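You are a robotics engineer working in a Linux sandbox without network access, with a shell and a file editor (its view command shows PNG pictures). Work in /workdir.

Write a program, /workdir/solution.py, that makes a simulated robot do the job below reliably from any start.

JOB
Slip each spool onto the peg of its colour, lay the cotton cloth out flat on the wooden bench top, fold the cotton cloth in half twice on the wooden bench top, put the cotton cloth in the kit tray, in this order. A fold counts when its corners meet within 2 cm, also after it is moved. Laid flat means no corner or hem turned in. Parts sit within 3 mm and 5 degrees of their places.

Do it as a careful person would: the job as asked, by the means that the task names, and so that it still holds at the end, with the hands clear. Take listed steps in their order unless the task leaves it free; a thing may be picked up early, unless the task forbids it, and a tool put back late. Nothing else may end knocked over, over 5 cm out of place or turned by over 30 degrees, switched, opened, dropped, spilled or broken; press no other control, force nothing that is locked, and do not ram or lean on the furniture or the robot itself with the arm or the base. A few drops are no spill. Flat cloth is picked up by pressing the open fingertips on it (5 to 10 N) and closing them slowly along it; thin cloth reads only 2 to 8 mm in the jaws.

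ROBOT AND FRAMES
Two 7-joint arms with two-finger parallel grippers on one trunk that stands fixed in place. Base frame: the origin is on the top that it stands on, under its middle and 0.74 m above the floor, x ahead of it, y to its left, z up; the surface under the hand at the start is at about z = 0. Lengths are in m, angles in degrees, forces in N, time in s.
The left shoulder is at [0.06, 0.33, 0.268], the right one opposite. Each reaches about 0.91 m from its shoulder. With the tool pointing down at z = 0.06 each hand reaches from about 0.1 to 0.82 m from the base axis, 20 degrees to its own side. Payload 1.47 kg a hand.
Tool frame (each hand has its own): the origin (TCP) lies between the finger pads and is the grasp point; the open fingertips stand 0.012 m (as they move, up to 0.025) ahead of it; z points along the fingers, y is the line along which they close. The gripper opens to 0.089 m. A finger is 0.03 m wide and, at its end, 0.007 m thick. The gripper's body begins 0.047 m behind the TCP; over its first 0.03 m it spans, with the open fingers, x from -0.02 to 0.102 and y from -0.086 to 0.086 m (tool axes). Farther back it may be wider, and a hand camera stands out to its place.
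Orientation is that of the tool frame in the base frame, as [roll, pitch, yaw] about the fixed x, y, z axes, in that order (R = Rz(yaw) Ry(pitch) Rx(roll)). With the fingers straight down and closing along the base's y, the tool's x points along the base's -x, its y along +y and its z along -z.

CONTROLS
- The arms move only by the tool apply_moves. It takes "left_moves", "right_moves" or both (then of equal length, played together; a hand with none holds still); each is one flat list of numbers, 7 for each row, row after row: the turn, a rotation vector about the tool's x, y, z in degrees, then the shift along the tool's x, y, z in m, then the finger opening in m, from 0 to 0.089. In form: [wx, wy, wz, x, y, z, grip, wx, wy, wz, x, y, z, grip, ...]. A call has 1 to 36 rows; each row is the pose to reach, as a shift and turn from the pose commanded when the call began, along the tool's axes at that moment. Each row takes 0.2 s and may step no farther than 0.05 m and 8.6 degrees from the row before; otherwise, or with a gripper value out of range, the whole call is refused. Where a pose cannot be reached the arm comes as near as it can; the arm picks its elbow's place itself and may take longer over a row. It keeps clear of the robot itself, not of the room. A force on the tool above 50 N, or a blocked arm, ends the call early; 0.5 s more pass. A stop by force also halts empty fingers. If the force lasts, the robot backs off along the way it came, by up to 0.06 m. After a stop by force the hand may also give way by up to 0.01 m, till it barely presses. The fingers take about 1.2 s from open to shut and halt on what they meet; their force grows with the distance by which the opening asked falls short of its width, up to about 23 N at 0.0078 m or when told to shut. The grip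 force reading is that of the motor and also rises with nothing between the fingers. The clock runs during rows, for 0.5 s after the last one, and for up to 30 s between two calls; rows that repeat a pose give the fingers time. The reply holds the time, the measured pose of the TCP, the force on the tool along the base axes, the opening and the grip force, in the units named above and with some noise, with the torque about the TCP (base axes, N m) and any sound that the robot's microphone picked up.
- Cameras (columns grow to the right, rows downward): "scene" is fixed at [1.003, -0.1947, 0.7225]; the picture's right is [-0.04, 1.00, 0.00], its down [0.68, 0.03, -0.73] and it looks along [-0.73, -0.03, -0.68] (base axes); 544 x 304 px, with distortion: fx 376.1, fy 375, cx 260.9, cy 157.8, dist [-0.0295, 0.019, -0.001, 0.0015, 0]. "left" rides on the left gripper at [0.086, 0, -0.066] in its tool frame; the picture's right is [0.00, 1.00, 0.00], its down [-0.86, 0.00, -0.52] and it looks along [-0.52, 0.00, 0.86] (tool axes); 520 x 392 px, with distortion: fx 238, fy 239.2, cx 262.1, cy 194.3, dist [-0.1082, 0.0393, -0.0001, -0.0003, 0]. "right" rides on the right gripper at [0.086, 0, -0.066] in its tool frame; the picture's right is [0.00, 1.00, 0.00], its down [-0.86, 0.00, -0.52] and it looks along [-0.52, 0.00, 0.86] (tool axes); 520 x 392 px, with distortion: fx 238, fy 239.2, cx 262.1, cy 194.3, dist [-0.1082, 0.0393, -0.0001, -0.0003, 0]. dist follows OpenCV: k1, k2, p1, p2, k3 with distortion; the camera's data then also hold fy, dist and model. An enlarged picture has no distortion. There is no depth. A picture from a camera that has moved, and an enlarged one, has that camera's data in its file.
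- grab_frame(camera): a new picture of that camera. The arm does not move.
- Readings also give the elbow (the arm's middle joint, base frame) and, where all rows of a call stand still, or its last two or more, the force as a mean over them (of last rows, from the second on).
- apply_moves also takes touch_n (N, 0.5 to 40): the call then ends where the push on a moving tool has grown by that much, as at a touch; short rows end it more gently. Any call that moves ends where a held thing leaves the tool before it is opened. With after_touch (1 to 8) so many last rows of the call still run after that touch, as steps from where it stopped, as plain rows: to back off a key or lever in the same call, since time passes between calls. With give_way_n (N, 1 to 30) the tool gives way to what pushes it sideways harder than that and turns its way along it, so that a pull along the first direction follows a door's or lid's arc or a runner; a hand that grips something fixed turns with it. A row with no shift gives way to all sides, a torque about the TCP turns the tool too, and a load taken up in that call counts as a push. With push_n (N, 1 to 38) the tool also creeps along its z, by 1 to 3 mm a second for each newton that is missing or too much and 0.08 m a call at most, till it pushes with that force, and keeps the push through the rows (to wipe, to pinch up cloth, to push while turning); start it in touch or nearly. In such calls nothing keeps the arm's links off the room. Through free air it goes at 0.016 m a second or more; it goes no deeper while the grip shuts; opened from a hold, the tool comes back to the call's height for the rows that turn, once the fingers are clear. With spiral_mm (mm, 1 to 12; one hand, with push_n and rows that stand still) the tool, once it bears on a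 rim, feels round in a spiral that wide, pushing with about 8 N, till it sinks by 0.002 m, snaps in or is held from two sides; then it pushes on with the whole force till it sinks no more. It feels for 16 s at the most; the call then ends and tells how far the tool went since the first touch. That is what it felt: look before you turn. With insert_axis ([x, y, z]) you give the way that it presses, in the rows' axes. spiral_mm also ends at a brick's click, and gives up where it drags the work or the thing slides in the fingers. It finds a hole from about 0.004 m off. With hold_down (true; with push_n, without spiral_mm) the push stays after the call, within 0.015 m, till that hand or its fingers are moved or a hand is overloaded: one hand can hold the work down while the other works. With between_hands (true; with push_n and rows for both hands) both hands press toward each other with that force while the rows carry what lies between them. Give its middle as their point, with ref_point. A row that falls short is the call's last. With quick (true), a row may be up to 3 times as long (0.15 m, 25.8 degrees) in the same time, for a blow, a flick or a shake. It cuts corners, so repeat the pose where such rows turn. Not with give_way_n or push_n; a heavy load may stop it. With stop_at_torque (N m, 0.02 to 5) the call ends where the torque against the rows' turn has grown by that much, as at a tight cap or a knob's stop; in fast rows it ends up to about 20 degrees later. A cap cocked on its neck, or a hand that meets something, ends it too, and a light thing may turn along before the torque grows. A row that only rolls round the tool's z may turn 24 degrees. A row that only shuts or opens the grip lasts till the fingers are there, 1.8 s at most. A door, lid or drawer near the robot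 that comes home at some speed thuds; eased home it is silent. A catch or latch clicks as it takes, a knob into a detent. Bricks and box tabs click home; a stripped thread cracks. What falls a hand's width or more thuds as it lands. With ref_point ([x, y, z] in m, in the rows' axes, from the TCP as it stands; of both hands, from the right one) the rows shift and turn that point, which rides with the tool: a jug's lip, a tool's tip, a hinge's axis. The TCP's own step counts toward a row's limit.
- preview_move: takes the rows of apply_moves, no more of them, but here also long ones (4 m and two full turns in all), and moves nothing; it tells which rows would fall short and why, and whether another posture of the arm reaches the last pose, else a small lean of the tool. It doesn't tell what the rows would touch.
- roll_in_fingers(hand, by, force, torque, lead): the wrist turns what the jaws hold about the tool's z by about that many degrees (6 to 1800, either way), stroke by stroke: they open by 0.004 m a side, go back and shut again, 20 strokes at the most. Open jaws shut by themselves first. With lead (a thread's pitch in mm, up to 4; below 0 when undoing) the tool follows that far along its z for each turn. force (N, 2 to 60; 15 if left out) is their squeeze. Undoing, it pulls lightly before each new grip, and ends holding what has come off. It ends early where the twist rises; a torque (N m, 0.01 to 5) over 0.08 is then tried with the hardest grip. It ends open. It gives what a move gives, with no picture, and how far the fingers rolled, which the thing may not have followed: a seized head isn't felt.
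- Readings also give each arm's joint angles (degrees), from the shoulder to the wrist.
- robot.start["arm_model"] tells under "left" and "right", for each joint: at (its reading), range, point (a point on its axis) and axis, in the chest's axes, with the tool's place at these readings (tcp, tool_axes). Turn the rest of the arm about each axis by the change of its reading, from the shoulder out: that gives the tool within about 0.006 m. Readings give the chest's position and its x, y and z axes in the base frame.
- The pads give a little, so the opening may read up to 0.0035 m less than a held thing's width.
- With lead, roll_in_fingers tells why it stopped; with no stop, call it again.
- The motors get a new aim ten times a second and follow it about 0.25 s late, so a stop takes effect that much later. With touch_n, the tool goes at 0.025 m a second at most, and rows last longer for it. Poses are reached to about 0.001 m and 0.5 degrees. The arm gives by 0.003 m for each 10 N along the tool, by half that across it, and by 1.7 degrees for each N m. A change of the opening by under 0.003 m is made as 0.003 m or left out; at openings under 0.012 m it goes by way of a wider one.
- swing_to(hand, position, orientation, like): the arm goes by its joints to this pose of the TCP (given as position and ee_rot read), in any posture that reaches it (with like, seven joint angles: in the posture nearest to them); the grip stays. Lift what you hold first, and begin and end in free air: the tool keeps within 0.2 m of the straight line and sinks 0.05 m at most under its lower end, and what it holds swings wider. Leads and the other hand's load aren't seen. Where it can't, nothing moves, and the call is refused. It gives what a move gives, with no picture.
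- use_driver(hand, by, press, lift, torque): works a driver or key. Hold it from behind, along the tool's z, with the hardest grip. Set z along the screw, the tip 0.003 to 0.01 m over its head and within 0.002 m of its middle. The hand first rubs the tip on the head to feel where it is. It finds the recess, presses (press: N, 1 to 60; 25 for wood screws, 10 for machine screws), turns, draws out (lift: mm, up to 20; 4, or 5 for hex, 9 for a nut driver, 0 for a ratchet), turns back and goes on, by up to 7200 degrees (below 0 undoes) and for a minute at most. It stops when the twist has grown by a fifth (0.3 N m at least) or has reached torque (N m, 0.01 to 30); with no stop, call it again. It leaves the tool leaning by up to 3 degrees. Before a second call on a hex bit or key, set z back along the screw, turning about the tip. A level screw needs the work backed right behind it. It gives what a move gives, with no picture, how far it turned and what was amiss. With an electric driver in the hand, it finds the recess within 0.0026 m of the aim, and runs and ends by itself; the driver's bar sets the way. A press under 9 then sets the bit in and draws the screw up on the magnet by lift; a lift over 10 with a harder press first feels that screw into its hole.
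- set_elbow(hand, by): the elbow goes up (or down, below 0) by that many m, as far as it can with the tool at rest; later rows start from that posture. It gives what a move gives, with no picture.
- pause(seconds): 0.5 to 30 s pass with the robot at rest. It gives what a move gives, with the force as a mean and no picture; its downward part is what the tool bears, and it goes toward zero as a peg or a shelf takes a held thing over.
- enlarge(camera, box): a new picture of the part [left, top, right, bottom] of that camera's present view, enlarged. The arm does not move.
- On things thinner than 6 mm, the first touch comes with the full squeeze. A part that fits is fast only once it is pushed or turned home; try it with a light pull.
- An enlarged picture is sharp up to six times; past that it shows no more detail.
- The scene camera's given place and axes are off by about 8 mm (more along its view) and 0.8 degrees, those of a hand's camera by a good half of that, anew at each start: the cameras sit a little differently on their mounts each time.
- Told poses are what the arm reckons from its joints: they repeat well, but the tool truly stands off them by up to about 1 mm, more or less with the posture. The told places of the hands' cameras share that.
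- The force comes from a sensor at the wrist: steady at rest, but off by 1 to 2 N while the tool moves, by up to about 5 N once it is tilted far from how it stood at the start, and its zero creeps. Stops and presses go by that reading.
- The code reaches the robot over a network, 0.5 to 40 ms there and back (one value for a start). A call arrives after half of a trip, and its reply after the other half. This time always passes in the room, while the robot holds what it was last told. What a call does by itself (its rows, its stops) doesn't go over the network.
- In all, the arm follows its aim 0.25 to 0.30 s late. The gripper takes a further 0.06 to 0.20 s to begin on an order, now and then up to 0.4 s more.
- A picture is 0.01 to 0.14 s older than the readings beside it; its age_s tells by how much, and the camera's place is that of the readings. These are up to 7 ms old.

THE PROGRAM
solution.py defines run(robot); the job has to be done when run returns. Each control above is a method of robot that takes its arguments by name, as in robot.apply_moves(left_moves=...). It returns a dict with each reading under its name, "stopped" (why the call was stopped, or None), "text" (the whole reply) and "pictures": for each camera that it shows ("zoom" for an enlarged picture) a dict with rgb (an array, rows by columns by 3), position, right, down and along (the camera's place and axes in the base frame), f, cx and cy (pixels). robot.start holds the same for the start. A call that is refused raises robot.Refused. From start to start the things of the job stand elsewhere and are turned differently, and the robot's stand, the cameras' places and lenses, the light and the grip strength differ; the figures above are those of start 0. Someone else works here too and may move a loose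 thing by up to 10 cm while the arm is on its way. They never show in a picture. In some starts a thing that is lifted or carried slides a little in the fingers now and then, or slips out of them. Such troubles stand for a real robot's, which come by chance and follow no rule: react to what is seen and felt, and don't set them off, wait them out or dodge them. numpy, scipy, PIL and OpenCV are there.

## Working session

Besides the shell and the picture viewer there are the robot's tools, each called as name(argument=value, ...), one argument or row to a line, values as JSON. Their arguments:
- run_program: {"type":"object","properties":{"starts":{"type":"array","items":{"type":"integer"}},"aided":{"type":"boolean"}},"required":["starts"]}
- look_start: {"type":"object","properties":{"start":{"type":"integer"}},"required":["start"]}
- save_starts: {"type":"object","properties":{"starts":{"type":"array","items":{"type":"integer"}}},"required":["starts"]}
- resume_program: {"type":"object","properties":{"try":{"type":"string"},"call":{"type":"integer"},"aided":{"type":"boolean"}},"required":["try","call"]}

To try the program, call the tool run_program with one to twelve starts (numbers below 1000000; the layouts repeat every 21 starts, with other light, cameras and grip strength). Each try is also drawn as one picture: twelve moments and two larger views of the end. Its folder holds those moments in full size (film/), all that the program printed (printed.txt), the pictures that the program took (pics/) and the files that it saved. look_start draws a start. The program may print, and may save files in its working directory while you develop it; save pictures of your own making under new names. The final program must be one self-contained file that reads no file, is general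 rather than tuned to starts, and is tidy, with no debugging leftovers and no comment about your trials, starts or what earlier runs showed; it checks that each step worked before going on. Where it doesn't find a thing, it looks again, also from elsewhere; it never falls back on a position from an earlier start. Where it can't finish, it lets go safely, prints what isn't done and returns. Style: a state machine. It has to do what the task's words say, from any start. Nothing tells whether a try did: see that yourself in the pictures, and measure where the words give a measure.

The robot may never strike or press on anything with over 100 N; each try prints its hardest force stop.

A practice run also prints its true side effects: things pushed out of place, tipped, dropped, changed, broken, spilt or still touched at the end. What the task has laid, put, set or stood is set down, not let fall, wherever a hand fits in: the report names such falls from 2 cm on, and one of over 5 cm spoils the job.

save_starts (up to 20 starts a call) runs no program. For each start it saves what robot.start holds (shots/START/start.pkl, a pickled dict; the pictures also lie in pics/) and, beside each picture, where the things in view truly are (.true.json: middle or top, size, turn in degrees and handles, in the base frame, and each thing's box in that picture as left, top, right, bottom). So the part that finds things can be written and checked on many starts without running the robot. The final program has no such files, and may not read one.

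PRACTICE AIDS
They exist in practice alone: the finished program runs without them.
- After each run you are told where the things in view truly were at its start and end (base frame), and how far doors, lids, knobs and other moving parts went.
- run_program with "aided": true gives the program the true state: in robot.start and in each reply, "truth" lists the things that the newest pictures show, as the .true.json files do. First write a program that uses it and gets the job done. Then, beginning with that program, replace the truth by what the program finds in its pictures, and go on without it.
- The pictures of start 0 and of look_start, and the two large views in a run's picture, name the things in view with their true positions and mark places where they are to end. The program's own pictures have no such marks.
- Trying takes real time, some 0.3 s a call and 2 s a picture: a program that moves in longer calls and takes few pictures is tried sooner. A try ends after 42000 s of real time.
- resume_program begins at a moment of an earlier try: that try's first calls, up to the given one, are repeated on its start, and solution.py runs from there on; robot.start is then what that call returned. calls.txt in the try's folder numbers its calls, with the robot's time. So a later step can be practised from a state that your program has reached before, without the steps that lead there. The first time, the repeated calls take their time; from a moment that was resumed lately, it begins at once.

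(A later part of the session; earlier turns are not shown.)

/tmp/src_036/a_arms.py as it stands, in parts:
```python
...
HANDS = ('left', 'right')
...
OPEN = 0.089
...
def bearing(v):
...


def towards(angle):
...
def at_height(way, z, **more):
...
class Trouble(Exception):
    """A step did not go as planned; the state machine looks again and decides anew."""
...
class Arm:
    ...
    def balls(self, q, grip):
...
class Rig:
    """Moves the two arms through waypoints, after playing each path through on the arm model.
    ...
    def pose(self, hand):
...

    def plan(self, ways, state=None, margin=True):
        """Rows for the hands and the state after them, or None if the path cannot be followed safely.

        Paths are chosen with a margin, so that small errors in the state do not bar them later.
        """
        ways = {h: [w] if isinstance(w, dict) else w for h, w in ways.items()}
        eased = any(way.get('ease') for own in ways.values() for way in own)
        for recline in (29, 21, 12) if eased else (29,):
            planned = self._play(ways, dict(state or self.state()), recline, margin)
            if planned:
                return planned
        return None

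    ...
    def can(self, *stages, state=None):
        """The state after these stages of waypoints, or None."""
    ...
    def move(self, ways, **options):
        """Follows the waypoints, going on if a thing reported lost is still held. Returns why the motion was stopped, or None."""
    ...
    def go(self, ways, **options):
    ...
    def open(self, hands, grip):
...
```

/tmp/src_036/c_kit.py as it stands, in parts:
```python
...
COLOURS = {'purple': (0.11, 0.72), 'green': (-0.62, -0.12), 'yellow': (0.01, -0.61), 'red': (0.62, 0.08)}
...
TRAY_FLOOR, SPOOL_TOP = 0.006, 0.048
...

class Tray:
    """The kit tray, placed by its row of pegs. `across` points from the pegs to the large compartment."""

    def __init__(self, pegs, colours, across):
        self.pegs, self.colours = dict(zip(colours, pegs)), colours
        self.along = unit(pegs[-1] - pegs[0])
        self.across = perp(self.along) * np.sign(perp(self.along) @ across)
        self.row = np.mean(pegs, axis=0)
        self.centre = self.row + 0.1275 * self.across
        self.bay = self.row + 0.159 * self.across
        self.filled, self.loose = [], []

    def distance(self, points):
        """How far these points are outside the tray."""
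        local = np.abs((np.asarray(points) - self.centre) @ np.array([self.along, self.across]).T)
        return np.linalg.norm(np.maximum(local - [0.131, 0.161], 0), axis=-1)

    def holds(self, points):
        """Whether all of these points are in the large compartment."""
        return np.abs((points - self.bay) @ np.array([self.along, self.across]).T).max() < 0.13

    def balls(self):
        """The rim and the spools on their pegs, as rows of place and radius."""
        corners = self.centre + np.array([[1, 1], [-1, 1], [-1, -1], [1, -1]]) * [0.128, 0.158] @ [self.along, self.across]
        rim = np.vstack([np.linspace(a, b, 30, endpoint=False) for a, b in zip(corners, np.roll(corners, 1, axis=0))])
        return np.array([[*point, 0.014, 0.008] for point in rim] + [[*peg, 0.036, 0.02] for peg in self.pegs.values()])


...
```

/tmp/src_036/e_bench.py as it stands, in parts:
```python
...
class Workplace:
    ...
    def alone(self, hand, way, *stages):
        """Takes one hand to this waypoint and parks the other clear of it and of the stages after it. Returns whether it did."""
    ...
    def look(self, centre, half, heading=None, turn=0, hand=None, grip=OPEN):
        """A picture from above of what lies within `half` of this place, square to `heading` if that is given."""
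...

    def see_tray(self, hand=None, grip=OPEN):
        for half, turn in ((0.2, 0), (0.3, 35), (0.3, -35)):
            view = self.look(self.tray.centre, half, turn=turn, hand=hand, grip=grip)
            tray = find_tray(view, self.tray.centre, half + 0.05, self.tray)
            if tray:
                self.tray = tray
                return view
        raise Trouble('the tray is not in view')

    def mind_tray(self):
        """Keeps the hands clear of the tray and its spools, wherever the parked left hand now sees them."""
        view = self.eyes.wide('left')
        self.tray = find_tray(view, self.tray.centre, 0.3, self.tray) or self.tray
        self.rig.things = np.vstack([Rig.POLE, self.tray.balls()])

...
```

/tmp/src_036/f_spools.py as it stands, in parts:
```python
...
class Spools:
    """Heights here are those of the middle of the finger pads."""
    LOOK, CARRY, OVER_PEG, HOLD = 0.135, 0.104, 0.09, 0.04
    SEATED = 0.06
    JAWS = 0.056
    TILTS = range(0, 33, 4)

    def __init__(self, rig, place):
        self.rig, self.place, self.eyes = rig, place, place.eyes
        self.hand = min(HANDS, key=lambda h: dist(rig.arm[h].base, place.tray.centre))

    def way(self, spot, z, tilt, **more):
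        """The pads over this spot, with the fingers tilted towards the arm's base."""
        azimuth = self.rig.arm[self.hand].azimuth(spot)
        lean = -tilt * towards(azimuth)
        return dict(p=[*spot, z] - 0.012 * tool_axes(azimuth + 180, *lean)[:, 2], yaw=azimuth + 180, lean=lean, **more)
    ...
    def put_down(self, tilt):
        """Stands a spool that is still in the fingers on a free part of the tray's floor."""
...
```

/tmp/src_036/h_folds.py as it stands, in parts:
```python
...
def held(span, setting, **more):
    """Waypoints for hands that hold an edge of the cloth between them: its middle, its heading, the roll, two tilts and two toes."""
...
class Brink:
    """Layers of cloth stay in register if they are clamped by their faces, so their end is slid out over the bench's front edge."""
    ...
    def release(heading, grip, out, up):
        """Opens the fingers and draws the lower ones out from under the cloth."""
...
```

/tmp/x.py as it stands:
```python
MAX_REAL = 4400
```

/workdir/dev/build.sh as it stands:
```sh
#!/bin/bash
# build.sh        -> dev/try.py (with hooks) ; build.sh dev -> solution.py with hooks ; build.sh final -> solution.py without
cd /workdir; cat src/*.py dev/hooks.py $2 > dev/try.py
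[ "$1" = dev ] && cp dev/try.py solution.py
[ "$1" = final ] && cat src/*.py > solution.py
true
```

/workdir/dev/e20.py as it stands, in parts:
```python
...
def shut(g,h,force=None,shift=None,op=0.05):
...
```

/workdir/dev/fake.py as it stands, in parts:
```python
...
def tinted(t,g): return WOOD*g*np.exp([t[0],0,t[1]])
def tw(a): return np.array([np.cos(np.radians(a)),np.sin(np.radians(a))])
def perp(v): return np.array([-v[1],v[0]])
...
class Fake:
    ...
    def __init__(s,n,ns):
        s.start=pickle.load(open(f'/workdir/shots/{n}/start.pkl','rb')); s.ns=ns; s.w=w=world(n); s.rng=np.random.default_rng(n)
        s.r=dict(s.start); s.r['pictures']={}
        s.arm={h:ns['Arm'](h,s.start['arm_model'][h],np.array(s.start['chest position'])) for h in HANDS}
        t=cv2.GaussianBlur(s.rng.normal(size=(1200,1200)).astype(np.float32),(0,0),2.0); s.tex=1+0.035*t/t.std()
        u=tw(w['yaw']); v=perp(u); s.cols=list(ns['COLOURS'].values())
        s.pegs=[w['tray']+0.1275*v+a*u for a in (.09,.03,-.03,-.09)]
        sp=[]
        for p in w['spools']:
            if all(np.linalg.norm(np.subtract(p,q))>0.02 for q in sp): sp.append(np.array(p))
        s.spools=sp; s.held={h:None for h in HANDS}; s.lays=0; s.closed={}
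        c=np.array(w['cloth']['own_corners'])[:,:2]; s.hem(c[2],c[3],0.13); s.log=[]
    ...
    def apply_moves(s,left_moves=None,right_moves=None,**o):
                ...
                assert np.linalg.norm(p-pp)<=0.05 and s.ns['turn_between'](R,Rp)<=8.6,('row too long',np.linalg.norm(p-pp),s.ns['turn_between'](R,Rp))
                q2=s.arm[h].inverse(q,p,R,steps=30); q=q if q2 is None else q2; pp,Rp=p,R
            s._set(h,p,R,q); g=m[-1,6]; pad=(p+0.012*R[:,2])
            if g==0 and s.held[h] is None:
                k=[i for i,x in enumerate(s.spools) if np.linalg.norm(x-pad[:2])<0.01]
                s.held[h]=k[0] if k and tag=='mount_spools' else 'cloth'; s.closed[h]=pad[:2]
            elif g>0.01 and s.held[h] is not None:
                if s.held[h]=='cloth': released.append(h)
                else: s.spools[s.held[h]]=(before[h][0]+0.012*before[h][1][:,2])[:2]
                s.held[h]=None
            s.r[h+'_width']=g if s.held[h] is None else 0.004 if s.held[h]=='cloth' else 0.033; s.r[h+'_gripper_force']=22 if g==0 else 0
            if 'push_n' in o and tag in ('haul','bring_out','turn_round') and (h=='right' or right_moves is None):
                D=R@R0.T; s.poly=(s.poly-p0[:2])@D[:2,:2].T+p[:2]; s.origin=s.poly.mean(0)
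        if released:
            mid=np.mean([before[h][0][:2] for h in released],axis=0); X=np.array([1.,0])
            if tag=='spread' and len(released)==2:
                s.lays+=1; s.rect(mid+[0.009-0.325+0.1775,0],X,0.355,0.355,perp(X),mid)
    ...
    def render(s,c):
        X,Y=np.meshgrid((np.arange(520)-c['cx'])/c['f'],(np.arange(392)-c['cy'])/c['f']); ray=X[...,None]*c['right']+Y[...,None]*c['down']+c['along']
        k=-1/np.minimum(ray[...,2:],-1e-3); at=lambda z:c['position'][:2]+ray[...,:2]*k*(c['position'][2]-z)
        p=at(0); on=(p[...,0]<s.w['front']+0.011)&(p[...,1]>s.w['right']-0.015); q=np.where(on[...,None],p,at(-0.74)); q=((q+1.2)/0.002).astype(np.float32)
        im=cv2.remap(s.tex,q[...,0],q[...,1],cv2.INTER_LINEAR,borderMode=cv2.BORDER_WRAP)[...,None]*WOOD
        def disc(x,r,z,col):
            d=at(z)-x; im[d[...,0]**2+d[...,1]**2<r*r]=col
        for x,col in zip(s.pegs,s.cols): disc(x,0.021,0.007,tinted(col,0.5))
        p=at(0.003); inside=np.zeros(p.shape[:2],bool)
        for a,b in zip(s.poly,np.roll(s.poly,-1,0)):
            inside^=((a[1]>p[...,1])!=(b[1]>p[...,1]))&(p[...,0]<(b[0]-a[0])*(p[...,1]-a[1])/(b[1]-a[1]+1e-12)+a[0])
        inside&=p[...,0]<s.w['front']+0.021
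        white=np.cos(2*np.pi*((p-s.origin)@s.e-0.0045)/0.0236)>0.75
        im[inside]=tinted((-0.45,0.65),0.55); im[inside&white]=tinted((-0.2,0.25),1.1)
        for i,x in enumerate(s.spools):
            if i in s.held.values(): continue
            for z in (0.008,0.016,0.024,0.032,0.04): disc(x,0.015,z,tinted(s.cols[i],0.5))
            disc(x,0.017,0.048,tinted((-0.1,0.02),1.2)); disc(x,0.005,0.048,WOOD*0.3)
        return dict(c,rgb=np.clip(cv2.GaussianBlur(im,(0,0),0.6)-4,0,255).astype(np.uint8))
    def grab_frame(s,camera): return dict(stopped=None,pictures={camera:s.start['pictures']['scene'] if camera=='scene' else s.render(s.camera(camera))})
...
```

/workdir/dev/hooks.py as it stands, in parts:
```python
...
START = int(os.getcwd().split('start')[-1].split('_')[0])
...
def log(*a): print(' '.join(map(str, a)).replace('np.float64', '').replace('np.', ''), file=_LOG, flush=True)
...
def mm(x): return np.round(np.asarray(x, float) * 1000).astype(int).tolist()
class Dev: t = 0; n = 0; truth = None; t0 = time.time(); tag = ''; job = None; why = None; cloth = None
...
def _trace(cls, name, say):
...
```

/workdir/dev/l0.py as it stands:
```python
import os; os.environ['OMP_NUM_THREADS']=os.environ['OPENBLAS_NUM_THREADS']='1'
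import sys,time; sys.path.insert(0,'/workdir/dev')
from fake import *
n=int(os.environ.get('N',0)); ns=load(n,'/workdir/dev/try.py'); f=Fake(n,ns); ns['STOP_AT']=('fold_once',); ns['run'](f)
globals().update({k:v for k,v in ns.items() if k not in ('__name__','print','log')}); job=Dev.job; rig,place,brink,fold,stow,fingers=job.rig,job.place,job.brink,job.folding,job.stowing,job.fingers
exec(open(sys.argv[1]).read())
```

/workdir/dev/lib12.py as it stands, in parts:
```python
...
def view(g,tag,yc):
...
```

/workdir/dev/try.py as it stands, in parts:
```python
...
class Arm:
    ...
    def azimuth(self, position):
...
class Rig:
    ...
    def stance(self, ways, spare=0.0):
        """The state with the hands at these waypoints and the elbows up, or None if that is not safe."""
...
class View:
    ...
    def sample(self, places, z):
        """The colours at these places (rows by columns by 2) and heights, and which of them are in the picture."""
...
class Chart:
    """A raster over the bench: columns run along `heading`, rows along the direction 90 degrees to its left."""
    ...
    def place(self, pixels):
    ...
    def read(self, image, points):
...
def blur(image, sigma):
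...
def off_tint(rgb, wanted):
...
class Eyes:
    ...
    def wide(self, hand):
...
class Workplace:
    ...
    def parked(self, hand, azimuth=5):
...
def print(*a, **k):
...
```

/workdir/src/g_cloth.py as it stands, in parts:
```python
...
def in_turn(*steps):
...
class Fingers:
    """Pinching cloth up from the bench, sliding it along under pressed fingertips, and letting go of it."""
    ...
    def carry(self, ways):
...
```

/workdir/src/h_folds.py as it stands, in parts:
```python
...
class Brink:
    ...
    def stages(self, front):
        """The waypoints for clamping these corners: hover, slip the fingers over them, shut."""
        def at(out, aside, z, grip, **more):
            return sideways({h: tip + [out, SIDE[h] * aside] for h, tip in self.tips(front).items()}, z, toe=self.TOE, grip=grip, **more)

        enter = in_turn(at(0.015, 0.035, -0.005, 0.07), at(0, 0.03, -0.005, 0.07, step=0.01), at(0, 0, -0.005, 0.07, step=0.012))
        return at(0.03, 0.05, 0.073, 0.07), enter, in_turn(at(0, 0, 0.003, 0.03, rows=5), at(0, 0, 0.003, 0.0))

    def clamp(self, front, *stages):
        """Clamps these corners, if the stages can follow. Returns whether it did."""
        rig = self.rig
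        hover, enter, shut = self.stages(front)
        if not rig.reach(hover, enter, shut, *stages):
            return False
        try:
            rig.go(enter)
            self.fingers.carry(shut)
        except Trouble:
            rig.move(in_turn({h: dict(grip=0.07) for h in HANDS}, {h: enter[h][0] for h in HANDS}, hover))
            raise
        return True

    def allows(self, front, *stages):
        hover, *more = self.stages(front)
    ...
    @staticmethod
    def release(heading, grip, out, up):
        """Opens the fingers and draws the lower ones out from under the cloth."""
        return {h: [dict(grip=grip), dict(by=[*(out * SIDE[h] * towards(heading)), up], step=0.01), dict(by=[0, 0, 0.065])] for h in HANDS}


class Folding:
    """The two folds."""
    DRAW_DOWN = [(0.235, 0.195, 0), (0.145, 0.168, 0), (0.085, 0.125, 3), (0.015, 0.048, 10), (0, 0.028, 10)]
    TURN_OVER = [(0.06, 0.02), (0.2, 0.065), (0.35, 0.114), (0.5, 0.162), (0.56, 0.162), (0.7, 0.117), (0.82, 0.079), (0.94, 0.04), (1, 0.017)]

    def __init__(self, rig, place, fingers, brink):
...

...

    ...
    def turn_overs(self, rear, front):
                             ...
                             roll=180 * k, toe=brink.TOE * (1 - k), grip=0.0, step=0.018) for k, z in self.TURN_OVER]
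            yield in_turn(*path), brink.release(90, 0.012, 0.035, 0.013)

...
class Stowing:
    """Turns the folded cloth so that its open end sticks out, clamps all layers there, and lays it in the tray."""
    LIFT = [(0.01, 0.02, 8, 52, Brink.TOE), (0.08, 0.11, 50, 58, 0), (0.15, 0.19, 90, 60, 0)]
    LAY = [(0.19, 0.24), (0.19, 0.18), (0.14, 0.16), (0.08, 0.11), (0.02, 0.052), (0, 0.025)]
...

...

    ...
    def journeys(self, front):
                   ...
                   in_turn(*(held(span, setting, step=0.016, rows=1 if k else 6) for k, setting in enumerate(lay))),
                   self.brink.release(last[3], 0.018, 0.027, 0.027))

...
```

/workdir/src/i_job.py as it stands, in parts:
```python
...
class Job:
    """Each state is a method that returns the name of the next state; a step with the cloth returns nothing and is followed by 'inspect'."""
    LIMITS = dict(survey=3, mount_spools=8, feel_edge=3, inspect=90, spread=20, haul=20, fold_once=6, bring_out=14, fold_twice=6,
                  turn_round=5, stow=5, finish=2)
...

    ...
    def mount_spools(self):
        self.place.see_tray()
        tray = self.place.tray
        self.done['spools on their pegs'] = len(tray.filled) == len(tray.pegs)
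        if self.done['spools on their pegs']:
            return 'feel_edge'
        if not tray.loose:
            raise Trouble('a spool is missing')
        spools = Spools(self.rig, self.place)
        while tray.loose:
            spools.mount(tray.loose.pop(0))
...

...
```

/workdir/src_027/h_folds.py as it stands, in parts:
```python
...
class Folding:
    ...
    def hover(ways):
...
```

View /workdir/dev/v.png

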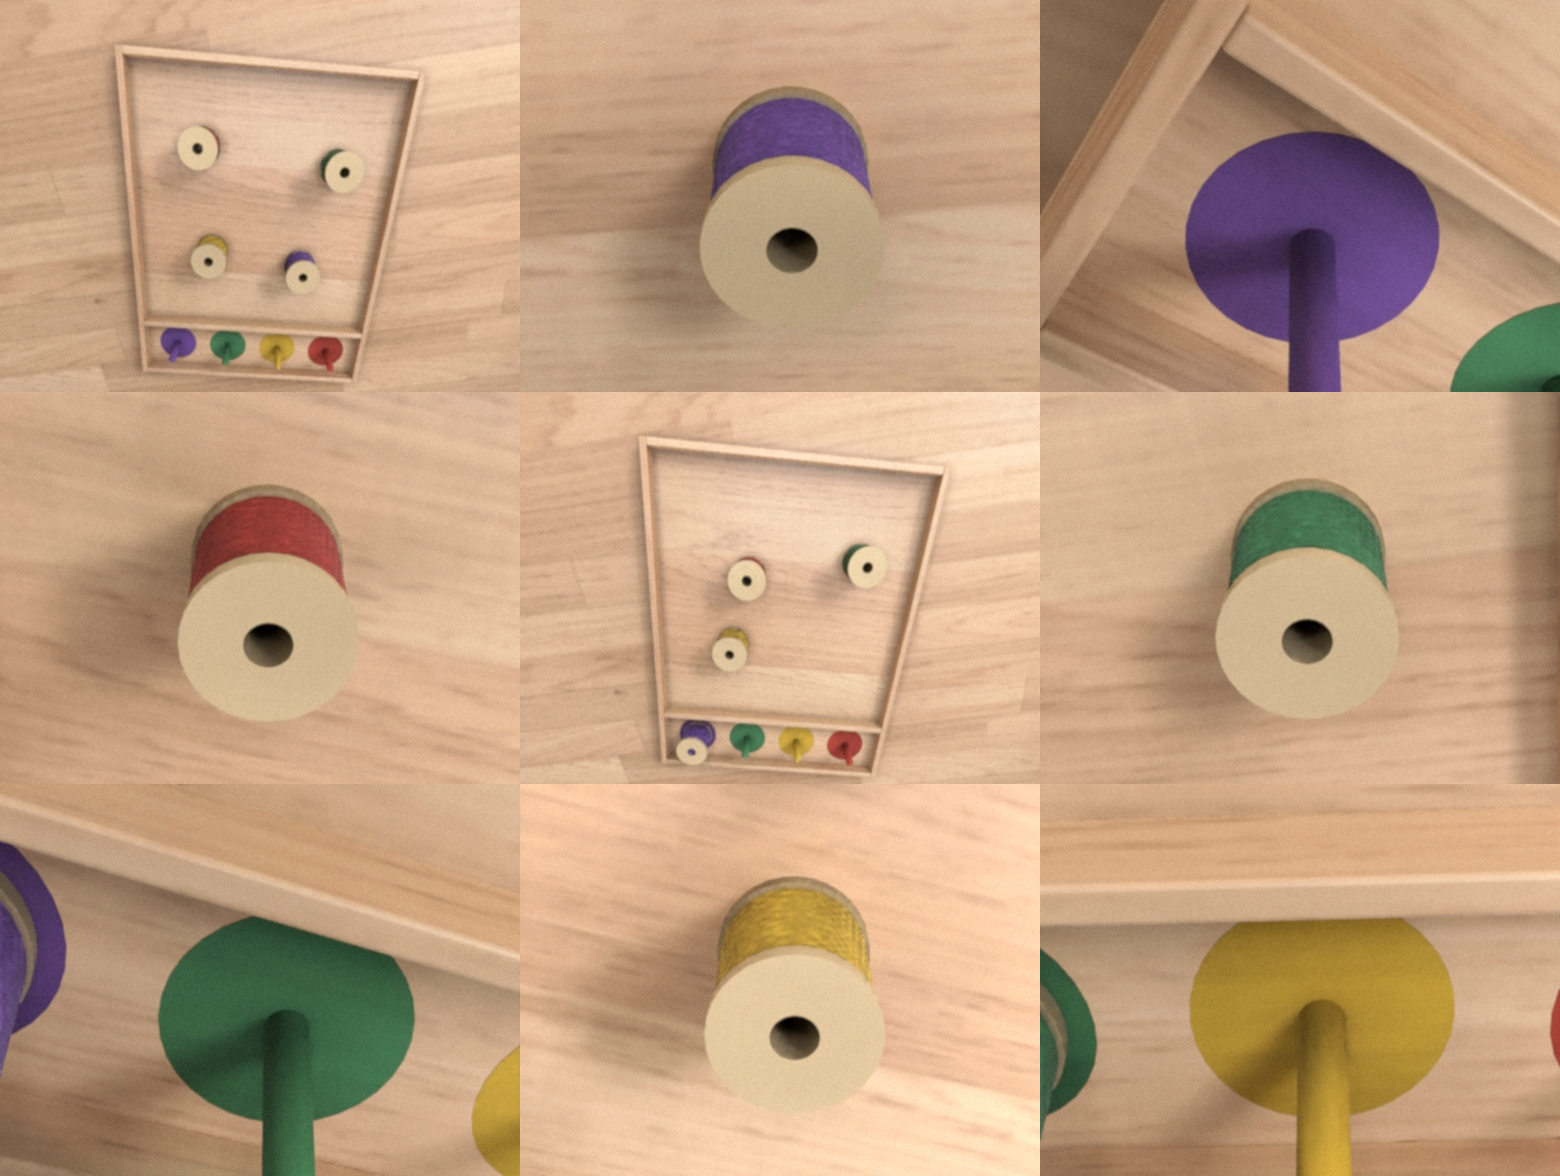

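```bash
cd /workdir; python3 - <<'E'
def sub(f,a,b):
    s=open(f).read(); assert s.count(a)==1,(f,a,s.count(a)); open(f,'w').write(s.replace(a,b))
c='src/c_kit.py'; f='src/f_spools.py'; h='src/h_folds.py'; j='src/i_job.py'; e='src/e_bench.py'
# clamp
sub(h,'''    TOE = 6

''','''    TOE = 6
    JAWS, JAMMED = 0.08, 0.006

''')
sub(h,'''        """The waypoints for clamping these corners: hover, slip the fingers over them, shut."""
        def at(out, aside, z, grip, **more):
''','''        """The waypoints for clamping these corners: hover, slip the fingers over them, shut.

        The fingers go in further at first, so that the lower ones rise straight up and unbend a corner that droops.
        """
        def at(out, aside, z, grip=self.JAWS, **more):
''')
sub(h,'''        enter = in_turn(at(0.015, 0.035, -0.005, 0.07), at(0, 0.03, -0.005, 0.07, step=0.01), at(0, 0, -0.005, 0.07, step=0.012))
        return at(0.03, 0.05, 0.073, 0.07), enter, in_turn(at(0, 0, 0.003, 0.03, rows=5), at(0, 0, 0.003, 0.0))
''','''        enter = in_turn(at(0.015, 0.035, -0.01), at(0, 0.028, -0.01, step=0.01), at(0, -0.022, -0.01, step=0.013))
        return at(0.025, 0.04, 0.073), enter, in_turn(at(0, 0, 0.003, 0.03, rows=6), at(0, 0, 0.003, 0.0))
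''')
sub(h,'''            self.fingers.carry(shut)
        except Trouble:
            rig.move(in_turn({h: dict(grip=0.07) for h in HANDS}, {h: enter[h][0] for h in HANDS}, hover))
            raise
''','''            self.fingers.carry(shut)
            if max(map(rig.width, HANDS)) > self.JAMMED:
                raise Trouble('a corner is doubled up between the fingers')
        except Trouble:
            rig.move({h: [dict(grip=self.JAWS), enter[h][0], hover[h]] for h in HANDS})
            raise
''')
sub(h,'''    def release(heading, grip, out, up):''','''    def release(heading, out, up):''')
sub(h,"return {h: [dict(grip=grip), dict(by=[*(out","return {h: [dict(grip=0.018), dict(by=[*(out")
sub(h,"brink.release(90, 0.012, 0.035, 0.013)","brink.release(90, 0.035, 0.013)")
sub(h,"self.brink.release(last[3], 0.018, 0.027, 0.027)","self.brink.release(last[3], 0.027, 0.027)")
sub(h,"    TURN_OVER = [(0.06, 0.02), (0.2, 0.065), (0.35, 0.114), (0.5, 0.162), (0.56, 0.162), (0.7, 0.117), (0.82, 0.079), (0.94, 0.04), (1, 0.017)]",
"    TURN_OVER = [(0.003, 0.012), (0.06, 0.024), (0.2, 0.065), (0.35, 0.114), (0.5, 0.162),\n                 (0.56, 0.162), (0.7, 0.117), (0.82, 0.079), (0.94, 0.04), (1, 0.0195)]")
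sub(h,"LIFT = [(0.01, 0.02, 8, 52, Brink.TOE),","LIFT = [(0.001, 0.012, 0, 52, Brink.TOE), (0.01, 0.024, 8, 52, Brink.TOE),")
# toppled spool
sub(c,'''class Tray:
''','''def find_toppled(view, centre, half, colour, peg):
    """The middle of a spool of this colour that lies on its side away from its peg, and the likelier heading of its axis."""
    chart = Chart(centre, half, half / 200)
    twine = off_tint(blur(view.sample(chart.points, TRAY_FLOOR + 0.02)[0], 1), COLOURS[colour]) < 0.33
    twine &= np.linalg.norm(chart.points - peg, axis=-1) > 0.03
    twine = cv2.morphologyEx(twine.astype(np.uint8), cv2.MORPH_OPEN, disc(0.004 / chart.step))
    for contour in sorted(cv2.findContours(twine, cv2.RETR_EXTERNAL, cv2.CHAIN_APPROX_NONE)[0], key=cv2.contourArea, reverse=True):
        if 0.0005 < cv2.contourArea(contour) * chart.step ** 2 < 0.002:
            box = chart.place(cv2.boxPoints(cv2.minAreaRect(contour)))
            return box.mean(0), bearing(max(np.diff(box, axis=0), key=np.linalg.norm))
    raise Trouble(f'the {colour} spool is not in view')


class Tray:
''')
sub(c,'''    def balls(self):
        """The rim and the spools on their pegs, as rows of place and radius."""
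''','''    def rim_balls(self):
        """The rim, as rows of place and radius."""
''')
sub(c,'''        return np.array([[*point, 0.014, 0.008] for point in rim] + [[*peg, 0.036, 0.02] for peg in self.pegs.values()])
''','''        return [[*point, 0.014, 0.008] for point in rim]

    def spool_balls(self):
        return [[*peg, 0.036, 0.02] for peg in self.pegs.values()]
''')
sub(e,"np.vstack([Rig.POLE, self.tray.balls()])","np.vstack([Rig.POLE, self.tray.rim_balls(), self.tray.spool_balls()])")
s=open(f).read()
s+='''
    def stand_up(self, view, colour):
        """Takes a toppled spool round its twine, tips it upright by leaning the hand over, and stands it in the tray."""
        rig, hand, tray = self.rig, self.hand, self.place.tray
        spot, _ = find_toppled(view, tray.centre, 0.3, colour, tray.pegs[colour])
        spot, axis = find_toppled(self.place.look(spot, 0.06), spot, 0.06, colour, tray.pegs[colour])
        for across in (0, 90):
            with rig.minding(tray.spool_balls()):
                down, over, off = self.approach_toppled(spot, axis + across)
            rig.move(down, touch_n=4)
            rig.move({hand: dict(grip=0.0)})
            if self.holds():
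                try:
                    rig.go(over)
                finally:
                    rig.move({hand: dict(by=[0, 0, -0.03], step=0.004)}, touch_n=3)
                    rig.move({hand: dict(grip=self.JAWS)})
                return rig.go(off)
            rig.go({hand: [dict(grip=self.JAWS), dict(by=[0, 0, 0.07])]})
        raise Trouble('the fingers did not get hold of the toppled spool')

    def approach_toppled(self, spot, axis):
        """Takes the hand over a spool that lies along this axis. Returns the stages down to it, over to where it is stood, and off."""
        hand = self.hand
        for turn, lean, yaw in itertools.product((0, 45, -45, 90, -90, 135, -135), (28, 20), (axis, axis + 180)):
            way = dict(tip=[*(spot + 0.005 * towards(yaw)), 0.011], yaw=yaw, lean=lean * towards(yaw), grip=self.JAWS, step=0.005)
            ahead = -towards(yaw + turn)
            stand = dict(tip=[*(self.place.tray.bay + 0.04 * ahead), 0.036], yaw=yaw + turn, lean=(self.TIP_UP - lean) * ahead)
            stages = ({hand: way}, {hand: [dict(by=[0, 0, 0.08]), at_height(stand, 0.09, step=0.025), dict(stand, step=0.015)]},
                      {hand: [dict(by=[*(-0.03 * ahead), 0.04], step=0.015), dict(z=0.14)]})
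            if self.place.alone(hand, at_height(way, 0.06), *stages):
                return stages
        raise Trouble('the toppled spool is out of reach')
'''
open(f,'w').write(s)
sub(f,"    TILTS = range(0, 33, 4)\n","    TILTS = range(0, 33, 4)\n    TIP_UP = 80\n")
sub('src/a_arms.py','''    def plan(self, ways, state=None, margin=True):''','''    @contextlib.contextmanager
    def minding(self, balls):
        """For a while, paths keep clear of these balls too."""
        before, self.things = self.things, np.vstack([self.things, balls])
        try:
            yield
        finally:
            self.things = before

    def plan(self, ways, state=None, margin=True):''')
sub(j,'''        self.place.see_tray()
        tray = self.place.tray
        self.done['spools on their pegs'] = len(tray.filled) == len(tray.pegs)
        if self.done['spools on their pegs']:
            return 'feel_edge'
        if not tray.loose:
            raise Trouble('a spool is missing')
        spools = Spools(self.rig, self.place)
''','''        view = self.place.see_tray(wide=self.visits['mount_spools'] > 3)
        tray, spools = self.place.tray, Spools(self.rig, self.place)
        empty = [colour for colour in tray.colours if colour not in tray.filled]
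        self.done['spools on their pegs'] = not empty
        if not empty:
            return 'feel_edge'
        if not tray.loose:
            spools.stand_up(view, empty[0])
''')
sub(j,"mount_spools=8","mount_spools=12")
sub(e,'''    def see_tray(self, hand=None, grip=OPEN):
        for half, turn in ((0.2, 0), (0.3, 35), (0.3, -35)):
''','''    def see_tray(self, hand=None, grip=OPEN, wide=False):
        for half, turn in ((0.3 if wide else 0.2, 0), (0.3, 35), (0.3, -35)):
''')
# fake
k='dev/fake.py'
sub(k,"s.spools=sp; s.held","s.lying={3:float(os.environ['TOPPLE'])} if os.environ.get('TOPPLE') else {}; s.spools=sp; s.held")
sub(k,"else: s.spools[s.held[h]]=(before[h][0]+0.012*before[h][1][:,2])[:2]","else: s.spools[s.held[h]]=(before[h][0]+0.012*before[h][1][:,2])[:2]; s.lying.pop(s.held[h],0)")
sub(k,"            if i in s.held.values(): continue\n","""            if i in s.held.values(): continue
            if i in s.lying:
                d=at(0.026)-x; a=tw(s.lying[i]); u,v=np.abs(d@a),np.abs(d@perp(a)); im[(u<0.021)&(v<0.017)]=tinted((-0.1,0.02),1.2); im[(u<0.0175)&(v<0.0155)]=tinted(s.cols[i],0.5); continue
""")
E
cat >> dev/hooks.py <<'E'
_trace(Spools, 'stand_up', lambda s, r, view, colour: (colour, [(mm(t['centre']), t['tilt'], t['yaw']) for t in Dev.truth or [] if 'spool' in t['name']]))
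_trace(Spools, 'approach_toppled', lambda s, r, spot, axis: (mm(spot), round(axis), s.rig.pose(s.hand)[3:6].round().tolist(), r and round(r[1][s.hand][-1]['yaw']), [(mm(t['centre']), t['tilt'], t['yaw']) for t in Dev.truth or [] if 'spool' in t['name'] and t['tilt'] > 5]))
_carry = Fingers.carry
def _carry2(self, ways):
    _carry(self, ways)
    if Dev.tag in ('fold_twice', 'stow') and len(ways['left']) == 2 and max(map(self.rig.width, HANDS)) > 0.005 and type(self.rig.robot).__name__ != 'Fake':
        self.place.eyes.wide(max(HANDS, key=self.rig.width))
Fingers.carry = _carry2
E
cat > dev/topple.py <<'E'
_deliver = Spools.deliver
def _deliver2(self, colour, tilt):
    if START in TOPPLE_IN and not self.place.tray.loose and not hasattr(Dev, 'toppled'):
        Dev.toppled = True; rig, hand = self.rig, self.hand; rng = np.random.default_rng(START); tray = self.place.tray
        for _ in range(60):
            yaw = rng.uniform(0, 360); spot = tray.bay + rng.uniform(-0.06, 0.06, 2)
            way = dict(tip=[*spot, 0.05], yaw=yaw, lean=-(56 + tilt) * towards(yaw)); path = {hand: [dict(z=0.13), at_height(way, 0.1), way]}; off = {hand: [dict(z=0.14)]}
            with rig.minding(tray.spool_balls()): ok = rig.can(path, {hand: dict(by=[0, 0, -0.012])}, off)
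            if ok:
                rig.go(path); rig.move({hand: dict(by=[0, 0, -0.02], step=0.004)}, touch_n=3); rig.move({hand: dict(grip=0.06)}); rig.go(off); log('TOPPLED on purpose'); raise Trouble('test')
    return _deliver(self, colour, tilt)
Spools.deliver = _deliver2
E
printf "STOP_AT=('feel_edge',)\n" > /tmp/x.py; dev/build.sh x /tmp/x.py
for a in 10 55 100; do echo axis $a; TOPPLE=$a dev/dryall.sh 0 3 7 15 | cut -c1-300; grep -h "APPROACH" /tmp/start{0,3,7,15}/log.txt | cut -c1-200; done
```

```text
axis 10
0 VMMMME sim 136.2 cpu 15 Not done: cloth folded twice, cloth in the tray
3 VMM!M!M!M!M!M!M!M!M!M!M! sim 134.9 cpu 38 Not done: spools on their pegs, cloth folded twice, cloth in the tray TROUBLE the toppled spool is out of reach ['mount_spools:1860', 'g:2043', 'stand_up:1224', 'g:2043', 'approach_toppled:1248'] lbench47
7 VMMMME sim 107.5 cpu 15 Not done: cloth folded twice, cloth in the tray
15 VMMMME sim 106.1 cpu 16 Not done: cloth folded twice, cloth in the tray
APPROACH_TOPPLED ([476, -4], 10, [10.0, 28.0, 5.0], 10, [])
APPROACH_TOPPLED failed ([385, 354], 10, [-176.0, -1.0, -0.0], None, [])
APPROACH_TOPPLED failed ([385, 354], 10, [-176.0, -1.0, -0.0], None, [])
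APPROACH_TOPPLED failed ([385, 354], 10, [-176.0, -1.0, -0.0], None, [])
APPROACH_TOPPLED failed ([385, 354], 10, [-176.0, -1.0, -0.0], None, [])
APPROACH_TOPPLED failed ([385, 354], 10, [-176.0, -1.0, -0.0], None, [])
APPROACH_TOPPLED failed ([385, 354], 10, [-176.0, -1.0, -0.0], None, [])
APPROACH_TOPPLED failed ([385, 354], 10, [-176.0, -1.0, -0.0], None, [])
APPROACH_TOPPLED failed ([385, 354], 10, [-176.0, -1.0, -0.0], None, [])
APPROACH_TOPPLED failed ([385, 354], 10, [-176.0, -1.0, -0.0], None, [])
APPROACH_TOPPLED failed ([385, 354], 10, [-176.0, -1.0, -0.0], None, [])
APPROACH_TOPPLED failed ([385, 354], 10, [-176.0, -1.0, -0.0], None, [])
APPROACH_TOPPLED ([311, 200], 10, [-170.0, -28.0, -5.0], 235, [])
APPROACH_TOPPLED ([277, 292], 10, [-170.0, -28.0, -5.0], 280, [])
axis 55
0 VMMMME sim 136.2 cpu 15 Not done: cloth folded twice, cloth in the tray
3 VMMMME sim 101.9 cpu 17 Not done: cloth folded twice, cloth in the tray
7 VMMMME sim 107.1 cpu 15 Not done: cloth folded twice, cloth in the tray
15 VMMMME sim 109.3 cpu 16 Not done: cloth folded twice, cloth in the tray
APPROACH_TOPPLED ([476, -4], 55, [-125.0, -16.0, -23.0], 235, [])
APPROACH_TOPPLED ([385, 354], 55, [-125.0, -16.0, -23.0], 280, [])
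APPROACH_TOPPLED ([311, 200], 55, [55.0, 16.0, 23.0], 55, [])
APPROACH_TOPPLED ([277, 292], 55, [-125.0, -16.0, -23.0], 100, [])
axis 100
0 VMMMME sim 136.2 cpu 15 Not done: cloth folded twice, cloth in the tray
3 VMM!MME sim 101.6 cpu 16 Not done: cloth folded twice, cloth in the tray TROUBLE no safe path ['mount_spools:1860', 'g:2043', 'stand_up:1231', 'move:319'] lwall-10
7 VMMMME sim 108.8 cpu 16 Not done: cloth folded twice, cloth in the tray
15 VMMMME sim 106.9 cpu 16 Not done: cloth folded twice, cloth in the tray
APPROACH_TOPPLED ([476, -4], 100, [-80.0, 5.0, -28.0], 280, [])
APPROACH_TOPPLED ([385, 354], -80, [-80.0, 5.0, -28.0], -80, [])
APPROACH_TOPPLED ([311, 200], -80, [100.0, -5.0, 28.0], 55, [])
APPROACH_TOPPLED ([277, 292], -80, [100.0, -5.0, 28.0], 55, [])
```

```bash
cd /workdir; cat > /tmp/a.py <<'E'
hand='left'; tray=place.tray; S=Spools(rig,place); spot=np.array([.385,.354]); axis=10
rig.things=np.vstack([Rig.POLE,tray.spool_balls()])
for turn, lean, yaw in itertools.product((0, 45, -45, 90, -90, 135, -135,170,-170), (28,), (axis, axis + 180)):
    way = dict(tip=[*(spot + 0.005 * towards(yaw)), 0.011], yaw=yaw, lean=lean * towards(yaw), grip=S.JAWS, step=0.005)
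    ahead = -towards(yaw + turn)
    stand = dict(tip=[*(tray.bay + 0.04 * ahead), 0.036], yaw=yaw + turn, lean=(S.TIP_UP - lean) * ahead)
    st=rig.stance({hand:at_height(way,0.06),'right':place.parked('right')})
    if not st: print(turn,yaw,'nostance',Dev.why); continue
    out=[]
    for w in (way,dict(by=[0,0,0.08]),dict(z=0.14,lean=(0,0),yaw=yaw+turn),at_height(stand,0.09),stand):
        Dev.why=None; s=rig.can({hand:w},state=st)
        if not s: out.append(('FAIL',str(Dev.why))); break
        st=s; out.append(s[hand][1].round().astype(int).tolist())
    end=rig.stance({hand:stand})
    print(turn,yaw,out[-2:],len(out),end and end[hand][1].round().astype(int).tolist())
E
dev/build.sh x; sed -i "s/ns\['STOP_AT'\]=('fold_once',)/ns['STOP_AT']=(os.environ.get('AT','fold_once'),)/" dev/l0.py; N=3 AT=feel_edge python3 dev/l0.py /tmp/a.py
```

```text
0 10 [[35, -28, -40, 153, -23, 51, -156], ('FAIL', 'None')] 4 None
0 190 [('FAIL', 'l21spool-8')] 1 None
45 10 [[38, 9, -60, 140, 31, 86, -167], ('FAIL', 'None')] 5 [-20, 13, 0, 142, 28, 73, -165]
45 190 [('FAIL', 'l21spool-8')] 1 [25, -8, 0, 171, -86, 51, 158]
-45 10 [[7, -32, -25, 175, -56, 11, -134], ('FAIL', 'None')] 3 [12, 16, 0, 137, -18, 77, 170]
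-45 190 [('FAIL', 'l21spool-8')] 1 [-19, -14, 0, 177, 112, 43, -160]
90 10 [[30, -30, -66, 164, 27, 52, -129], [56, -21, -90, 162, 39, 46, -145]] 5 [-29, 1, 0, 160, 59, 60, -159]
90 190 [('FAIL', 'l21spool-8')] 1 [25, 7, 0, 152, -45, 66, 161]
-90 10 [[7, -32, -25, 175, -56, 11, -134], ('FAIL', 'None')] 3 [25, 7, 0, 152, -45, 66, 161]
-90 190 [('FAIL', 'l21spool-8')] 1 [-29, 1, 0, 160, 59, 60, -159]
135 10 [[4, -22, -8, 154, -4, 48, -36], ('FAIL', 'None')] 4 [-19, -14, 0, 177, 112, 43, -160]
135 190 [('FAIL', 'l21spool-8')] 1 [12, 16, 0, 137, -18, 77, 170]
-135 10 [[7, -32, -25, 175, -56, 11, -134], ('FAIL', 'None')] 3 [25, -8, 0, 171, -86, 51, 158]
-135 190 [('FAIL', 'l21spool-8')] 1 [-20, 13, 0, 142, 28, 73, -165]
170 10 [[-4, -22, 0, 154, 0, 48, -4], ('FAIL', 'None')] 4 None
170 190 [('FAIL', 'l21spool-8')] 1 None
-170 10 [[7, -32, -25, 175, -56, 11, -134], ('FAIL', 'None')] 3 None
-170 190 [('FAIL', 'l21spool-8')] 1 None
```

```bash
cd /workdir; python3 - <<'E'
f='src/f_spools.py'; s=open(f).read(); s=s[:s.index("    def stand_up(")]
s+='''    def stand_up(self, view, colour):
        """Takes a toppled spool round its twine, tips it upright by leaning the hand the other way, and stands it in the tray."""
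        tray = self.place.tray
        spot, _ = find_toppled(view, tray.centre, 0.3, colour, tray.pegs[colour])
        spot, axis = find_toppled(self.place.look(spot, 0.06), spot, 0.06, colour, tray.pegs[colour])
        with self.rig.minding(tray.spool_balls()):
            lean = self.take_toppled(spot, axis) or self.take_toppled(spot, axis + 90)
            if not lean:
                raise Trouble('the fingers did not get hold of the toppled spool')
            try:
                self.stand(self.TIP_UP - lean)
            except Trouble:
                self.put_down(0)
                raise

    def take_toppled(self, spot, axis):
        """Grips across this axis with the fingers leaning along it. Returns that lean if they hold the spool."""
        rig, hand = self.rig, self.hand
        for lean, yaw in itertools.product((28, 20, 14), (axis, axis + 180)):
            way = dict(tip=[*(spot + 0.005 * towards(yaw)), 0.011], yaw=yaw, lean=lean * towards(yaw), grip=self.JAWS, step=0.005)
            if self.place.alone(hand, at_height(way, 0.06), {hand: way}):
                rig.move({hand: way}, touch_n=4)
                rig.move({hand: dict(grip=0.0)})
                held = self.holds()
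                rig.go({hand: [dict(grip=0.0 if held else self.JAWS), dict(z=0.1, step=0.02)]})
                return lean if held else None
        raise Trouble('the toppled spool is out of reach')

    def stand(self, lean):
        rig, hand, bay = self.rig, self.hand, self.place.tray.bay
        for turn in (180, 135, -135, 90, -90, 45, -45, 25, -25):
            yaw = rig.arm[hand].azimuth(bay) + turn
            way = dict(tip=[*(bay - 0.04 * towards(yaw)), 0.01], yaw=yaw, lean=-lean * towards(yaw), step=0.004)
            off = {hand: [dict(grip=self.JAWS), dict(by=[*(0.03 * towards(yaw)), 0.045], step=0.015), dict(z=0.14)]}
            if self.place.alone(hand, at_height(way, 0.09), {hand: way}, off):
                rig.go({hand: at_height(way, 0.042, step=0.015)})
                rig.move({hand: way}, touch_n=3)
                rig.move({hand: dict(grip=self.JAWS)})
                return rig.go(off)
        raise Trouble('there is no way to stand the spool up')
'''
s=s.replace("TIP_UP = 80","TIP_UP = 76")
open(f,'w').write(s)
f='dev/hooks.py'; s=open(f).read()
i=s.index("_trace(Spools, 'approach_toppled'"); k=s.index('\n',i)
s=s[:i]+"""_trace(Spools, 'take_toppled', lambda s, r, spot, axis: (r, mm(spot), round(axis), s.rig.pose(s.hand)[3:6].round().tolist(), [(mm(t['centre']), t['tilt'], t['yaw']) for t in Dev.truth or [] if 'spool' in t['name'] and t['tilt'] > 5]))"""+s[k:]
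open(f,'w').write(s)
E
printf "STOP_AT=('feel_edge',)\n" > /tmp/x.py; dev/build.sh x /tmp/x.py
for a in 10 70 130; do echo axis $a; TOPPLE=$a dev/dryall.sh 0 3 7 15 17 12| cut -c1-300; grep -h "TAKE_T" /tmp/start{0,3,7,15,17,12}/log.txt | uniq | cut -c1-200; done
```

```text
axis 10
0 VMMMME sim 140.4 cpu 14 Not done: cloth folded twice, cloth in the tray
3 VMMMME sim 109.4 cpu 16 Not done: cloth folded twice, cloth in the tray
7 VMMMME sim 111.7 cpu 15 Not done: cloth folded twice, cloth in the tray
12 VMMMME sim 108.5 cpu 16 Not done: cloth folded twice, cloth in the tray
15 VMMMME sim 111.3 cpu 16 Not done: cloth folded twice, cloth in the tray
17 VMMMME sim 113.8 cpu 16 Not done: cloth folded twice, cloth in the tray
TAKE_TOPPLED (28, [476, -4], 10, [10.0, 28.0, 5.0], [])
TAKE_TOPPLED (14, [385, 354], 10, [-170.0, -14.0, -2.0], [])
TAKE_TOPPLED (28, [311, 200], 10, [-170.0, -28.0, -5.0], [])
TAKE_TOPPLED (28, [277, 292], 10, [-170.0, -28.0, -5.0], [])
TAKE_TOPPLED (20, [370, 326], 10, [-170.0, -20.0, -3.0], [])
TAKE_TOPPLED (28, [324, 253], 10, [-170.0, -28.0, -5.0], [])
axis 70
0 VMMMME sim 140.4 cpu 15 Not done: cloth folded twice, cloth in the tray
3 VMMMME sim 112.9 cpu 16 Not done: cloth folded twice, cloth in the tray
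7 VMMMME sim 112.7 cpu 15 Not done: cloth folded twice, cloth in the tray
12 VMMMME sim 110.1 cpu 16 Not done: cloth folded twice, cloth in the tray
15 VMMMME sim 114.4 cpu 14 Not done: cloth folded twice, cloth in the tray
17 VMMMME sim 112.9 cpu 15 Not done: cloth folded twice, cloth in the tray
TAKE_TOPPLED (28, [476, -4], 70, [-110.0, -10.0, -26.0], [])
TAKE_TOPPLED (28, [385, 354], 70, [70.0, 10.0, 26.0], [])
TAKE_TOPPLED (28, [311, 200], 70, [70.0, 10.0, 26.0], [])
TAKE_TOPPLED (28, [277, 292], 70, [70.0, 10.0, 26.0], [])
TAKE_TOPPLED (28, [370, 326], 70, [70.0, 10.0, 26.0], [])
TAKE_TOPPLED (28, [324, 253], 70, [70.0, 10.0, 26.0], [])
axis 130
0 VMMMME sim 140.4 cpu 15 Not done: cloth folded twice, cloth in the tray
3 VMMMME sim 112.4 cpu 15 Not done: cloth folded twice, cloth in the tray
7 VMMMME sim 110.9 cpu 15 Not done: cloth folded twice, cloth in the tray
12 VMMMME sim 108.7 cpu 15 Not done: cloth folded twice, cloth in the tray
15 VMMMME sim 111.7 cpu 15 Not done: cloth folded twice, cloth in the tray
17 VMMMME sim 113.8 cpu 16 Not done: cloth folded twice, cloth in the tray
TAKE_TOPPLED (28, [476, -4], -50, [-50.0, 18.0, -21.0], [])
TAKE_TOPPLED (28, [385, 354], -50, [-50.0, 18.0, -21.0], [])
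TAKE_TOPPLED (28, [311, 200], -50, [130.0, -18.0, 21.0], [])
TAKE_TOPPLED (28, [277, 292], -50, [130.0, -18.0, 21.0], [])
TAKE_TOPPLED (28, [370, 326], -50, [-50.0, 18.0, -21.0], [])
TAKE_TOPPLED (28, [324, 253], -50, [130.0, -18.0, 21.0], [])
```

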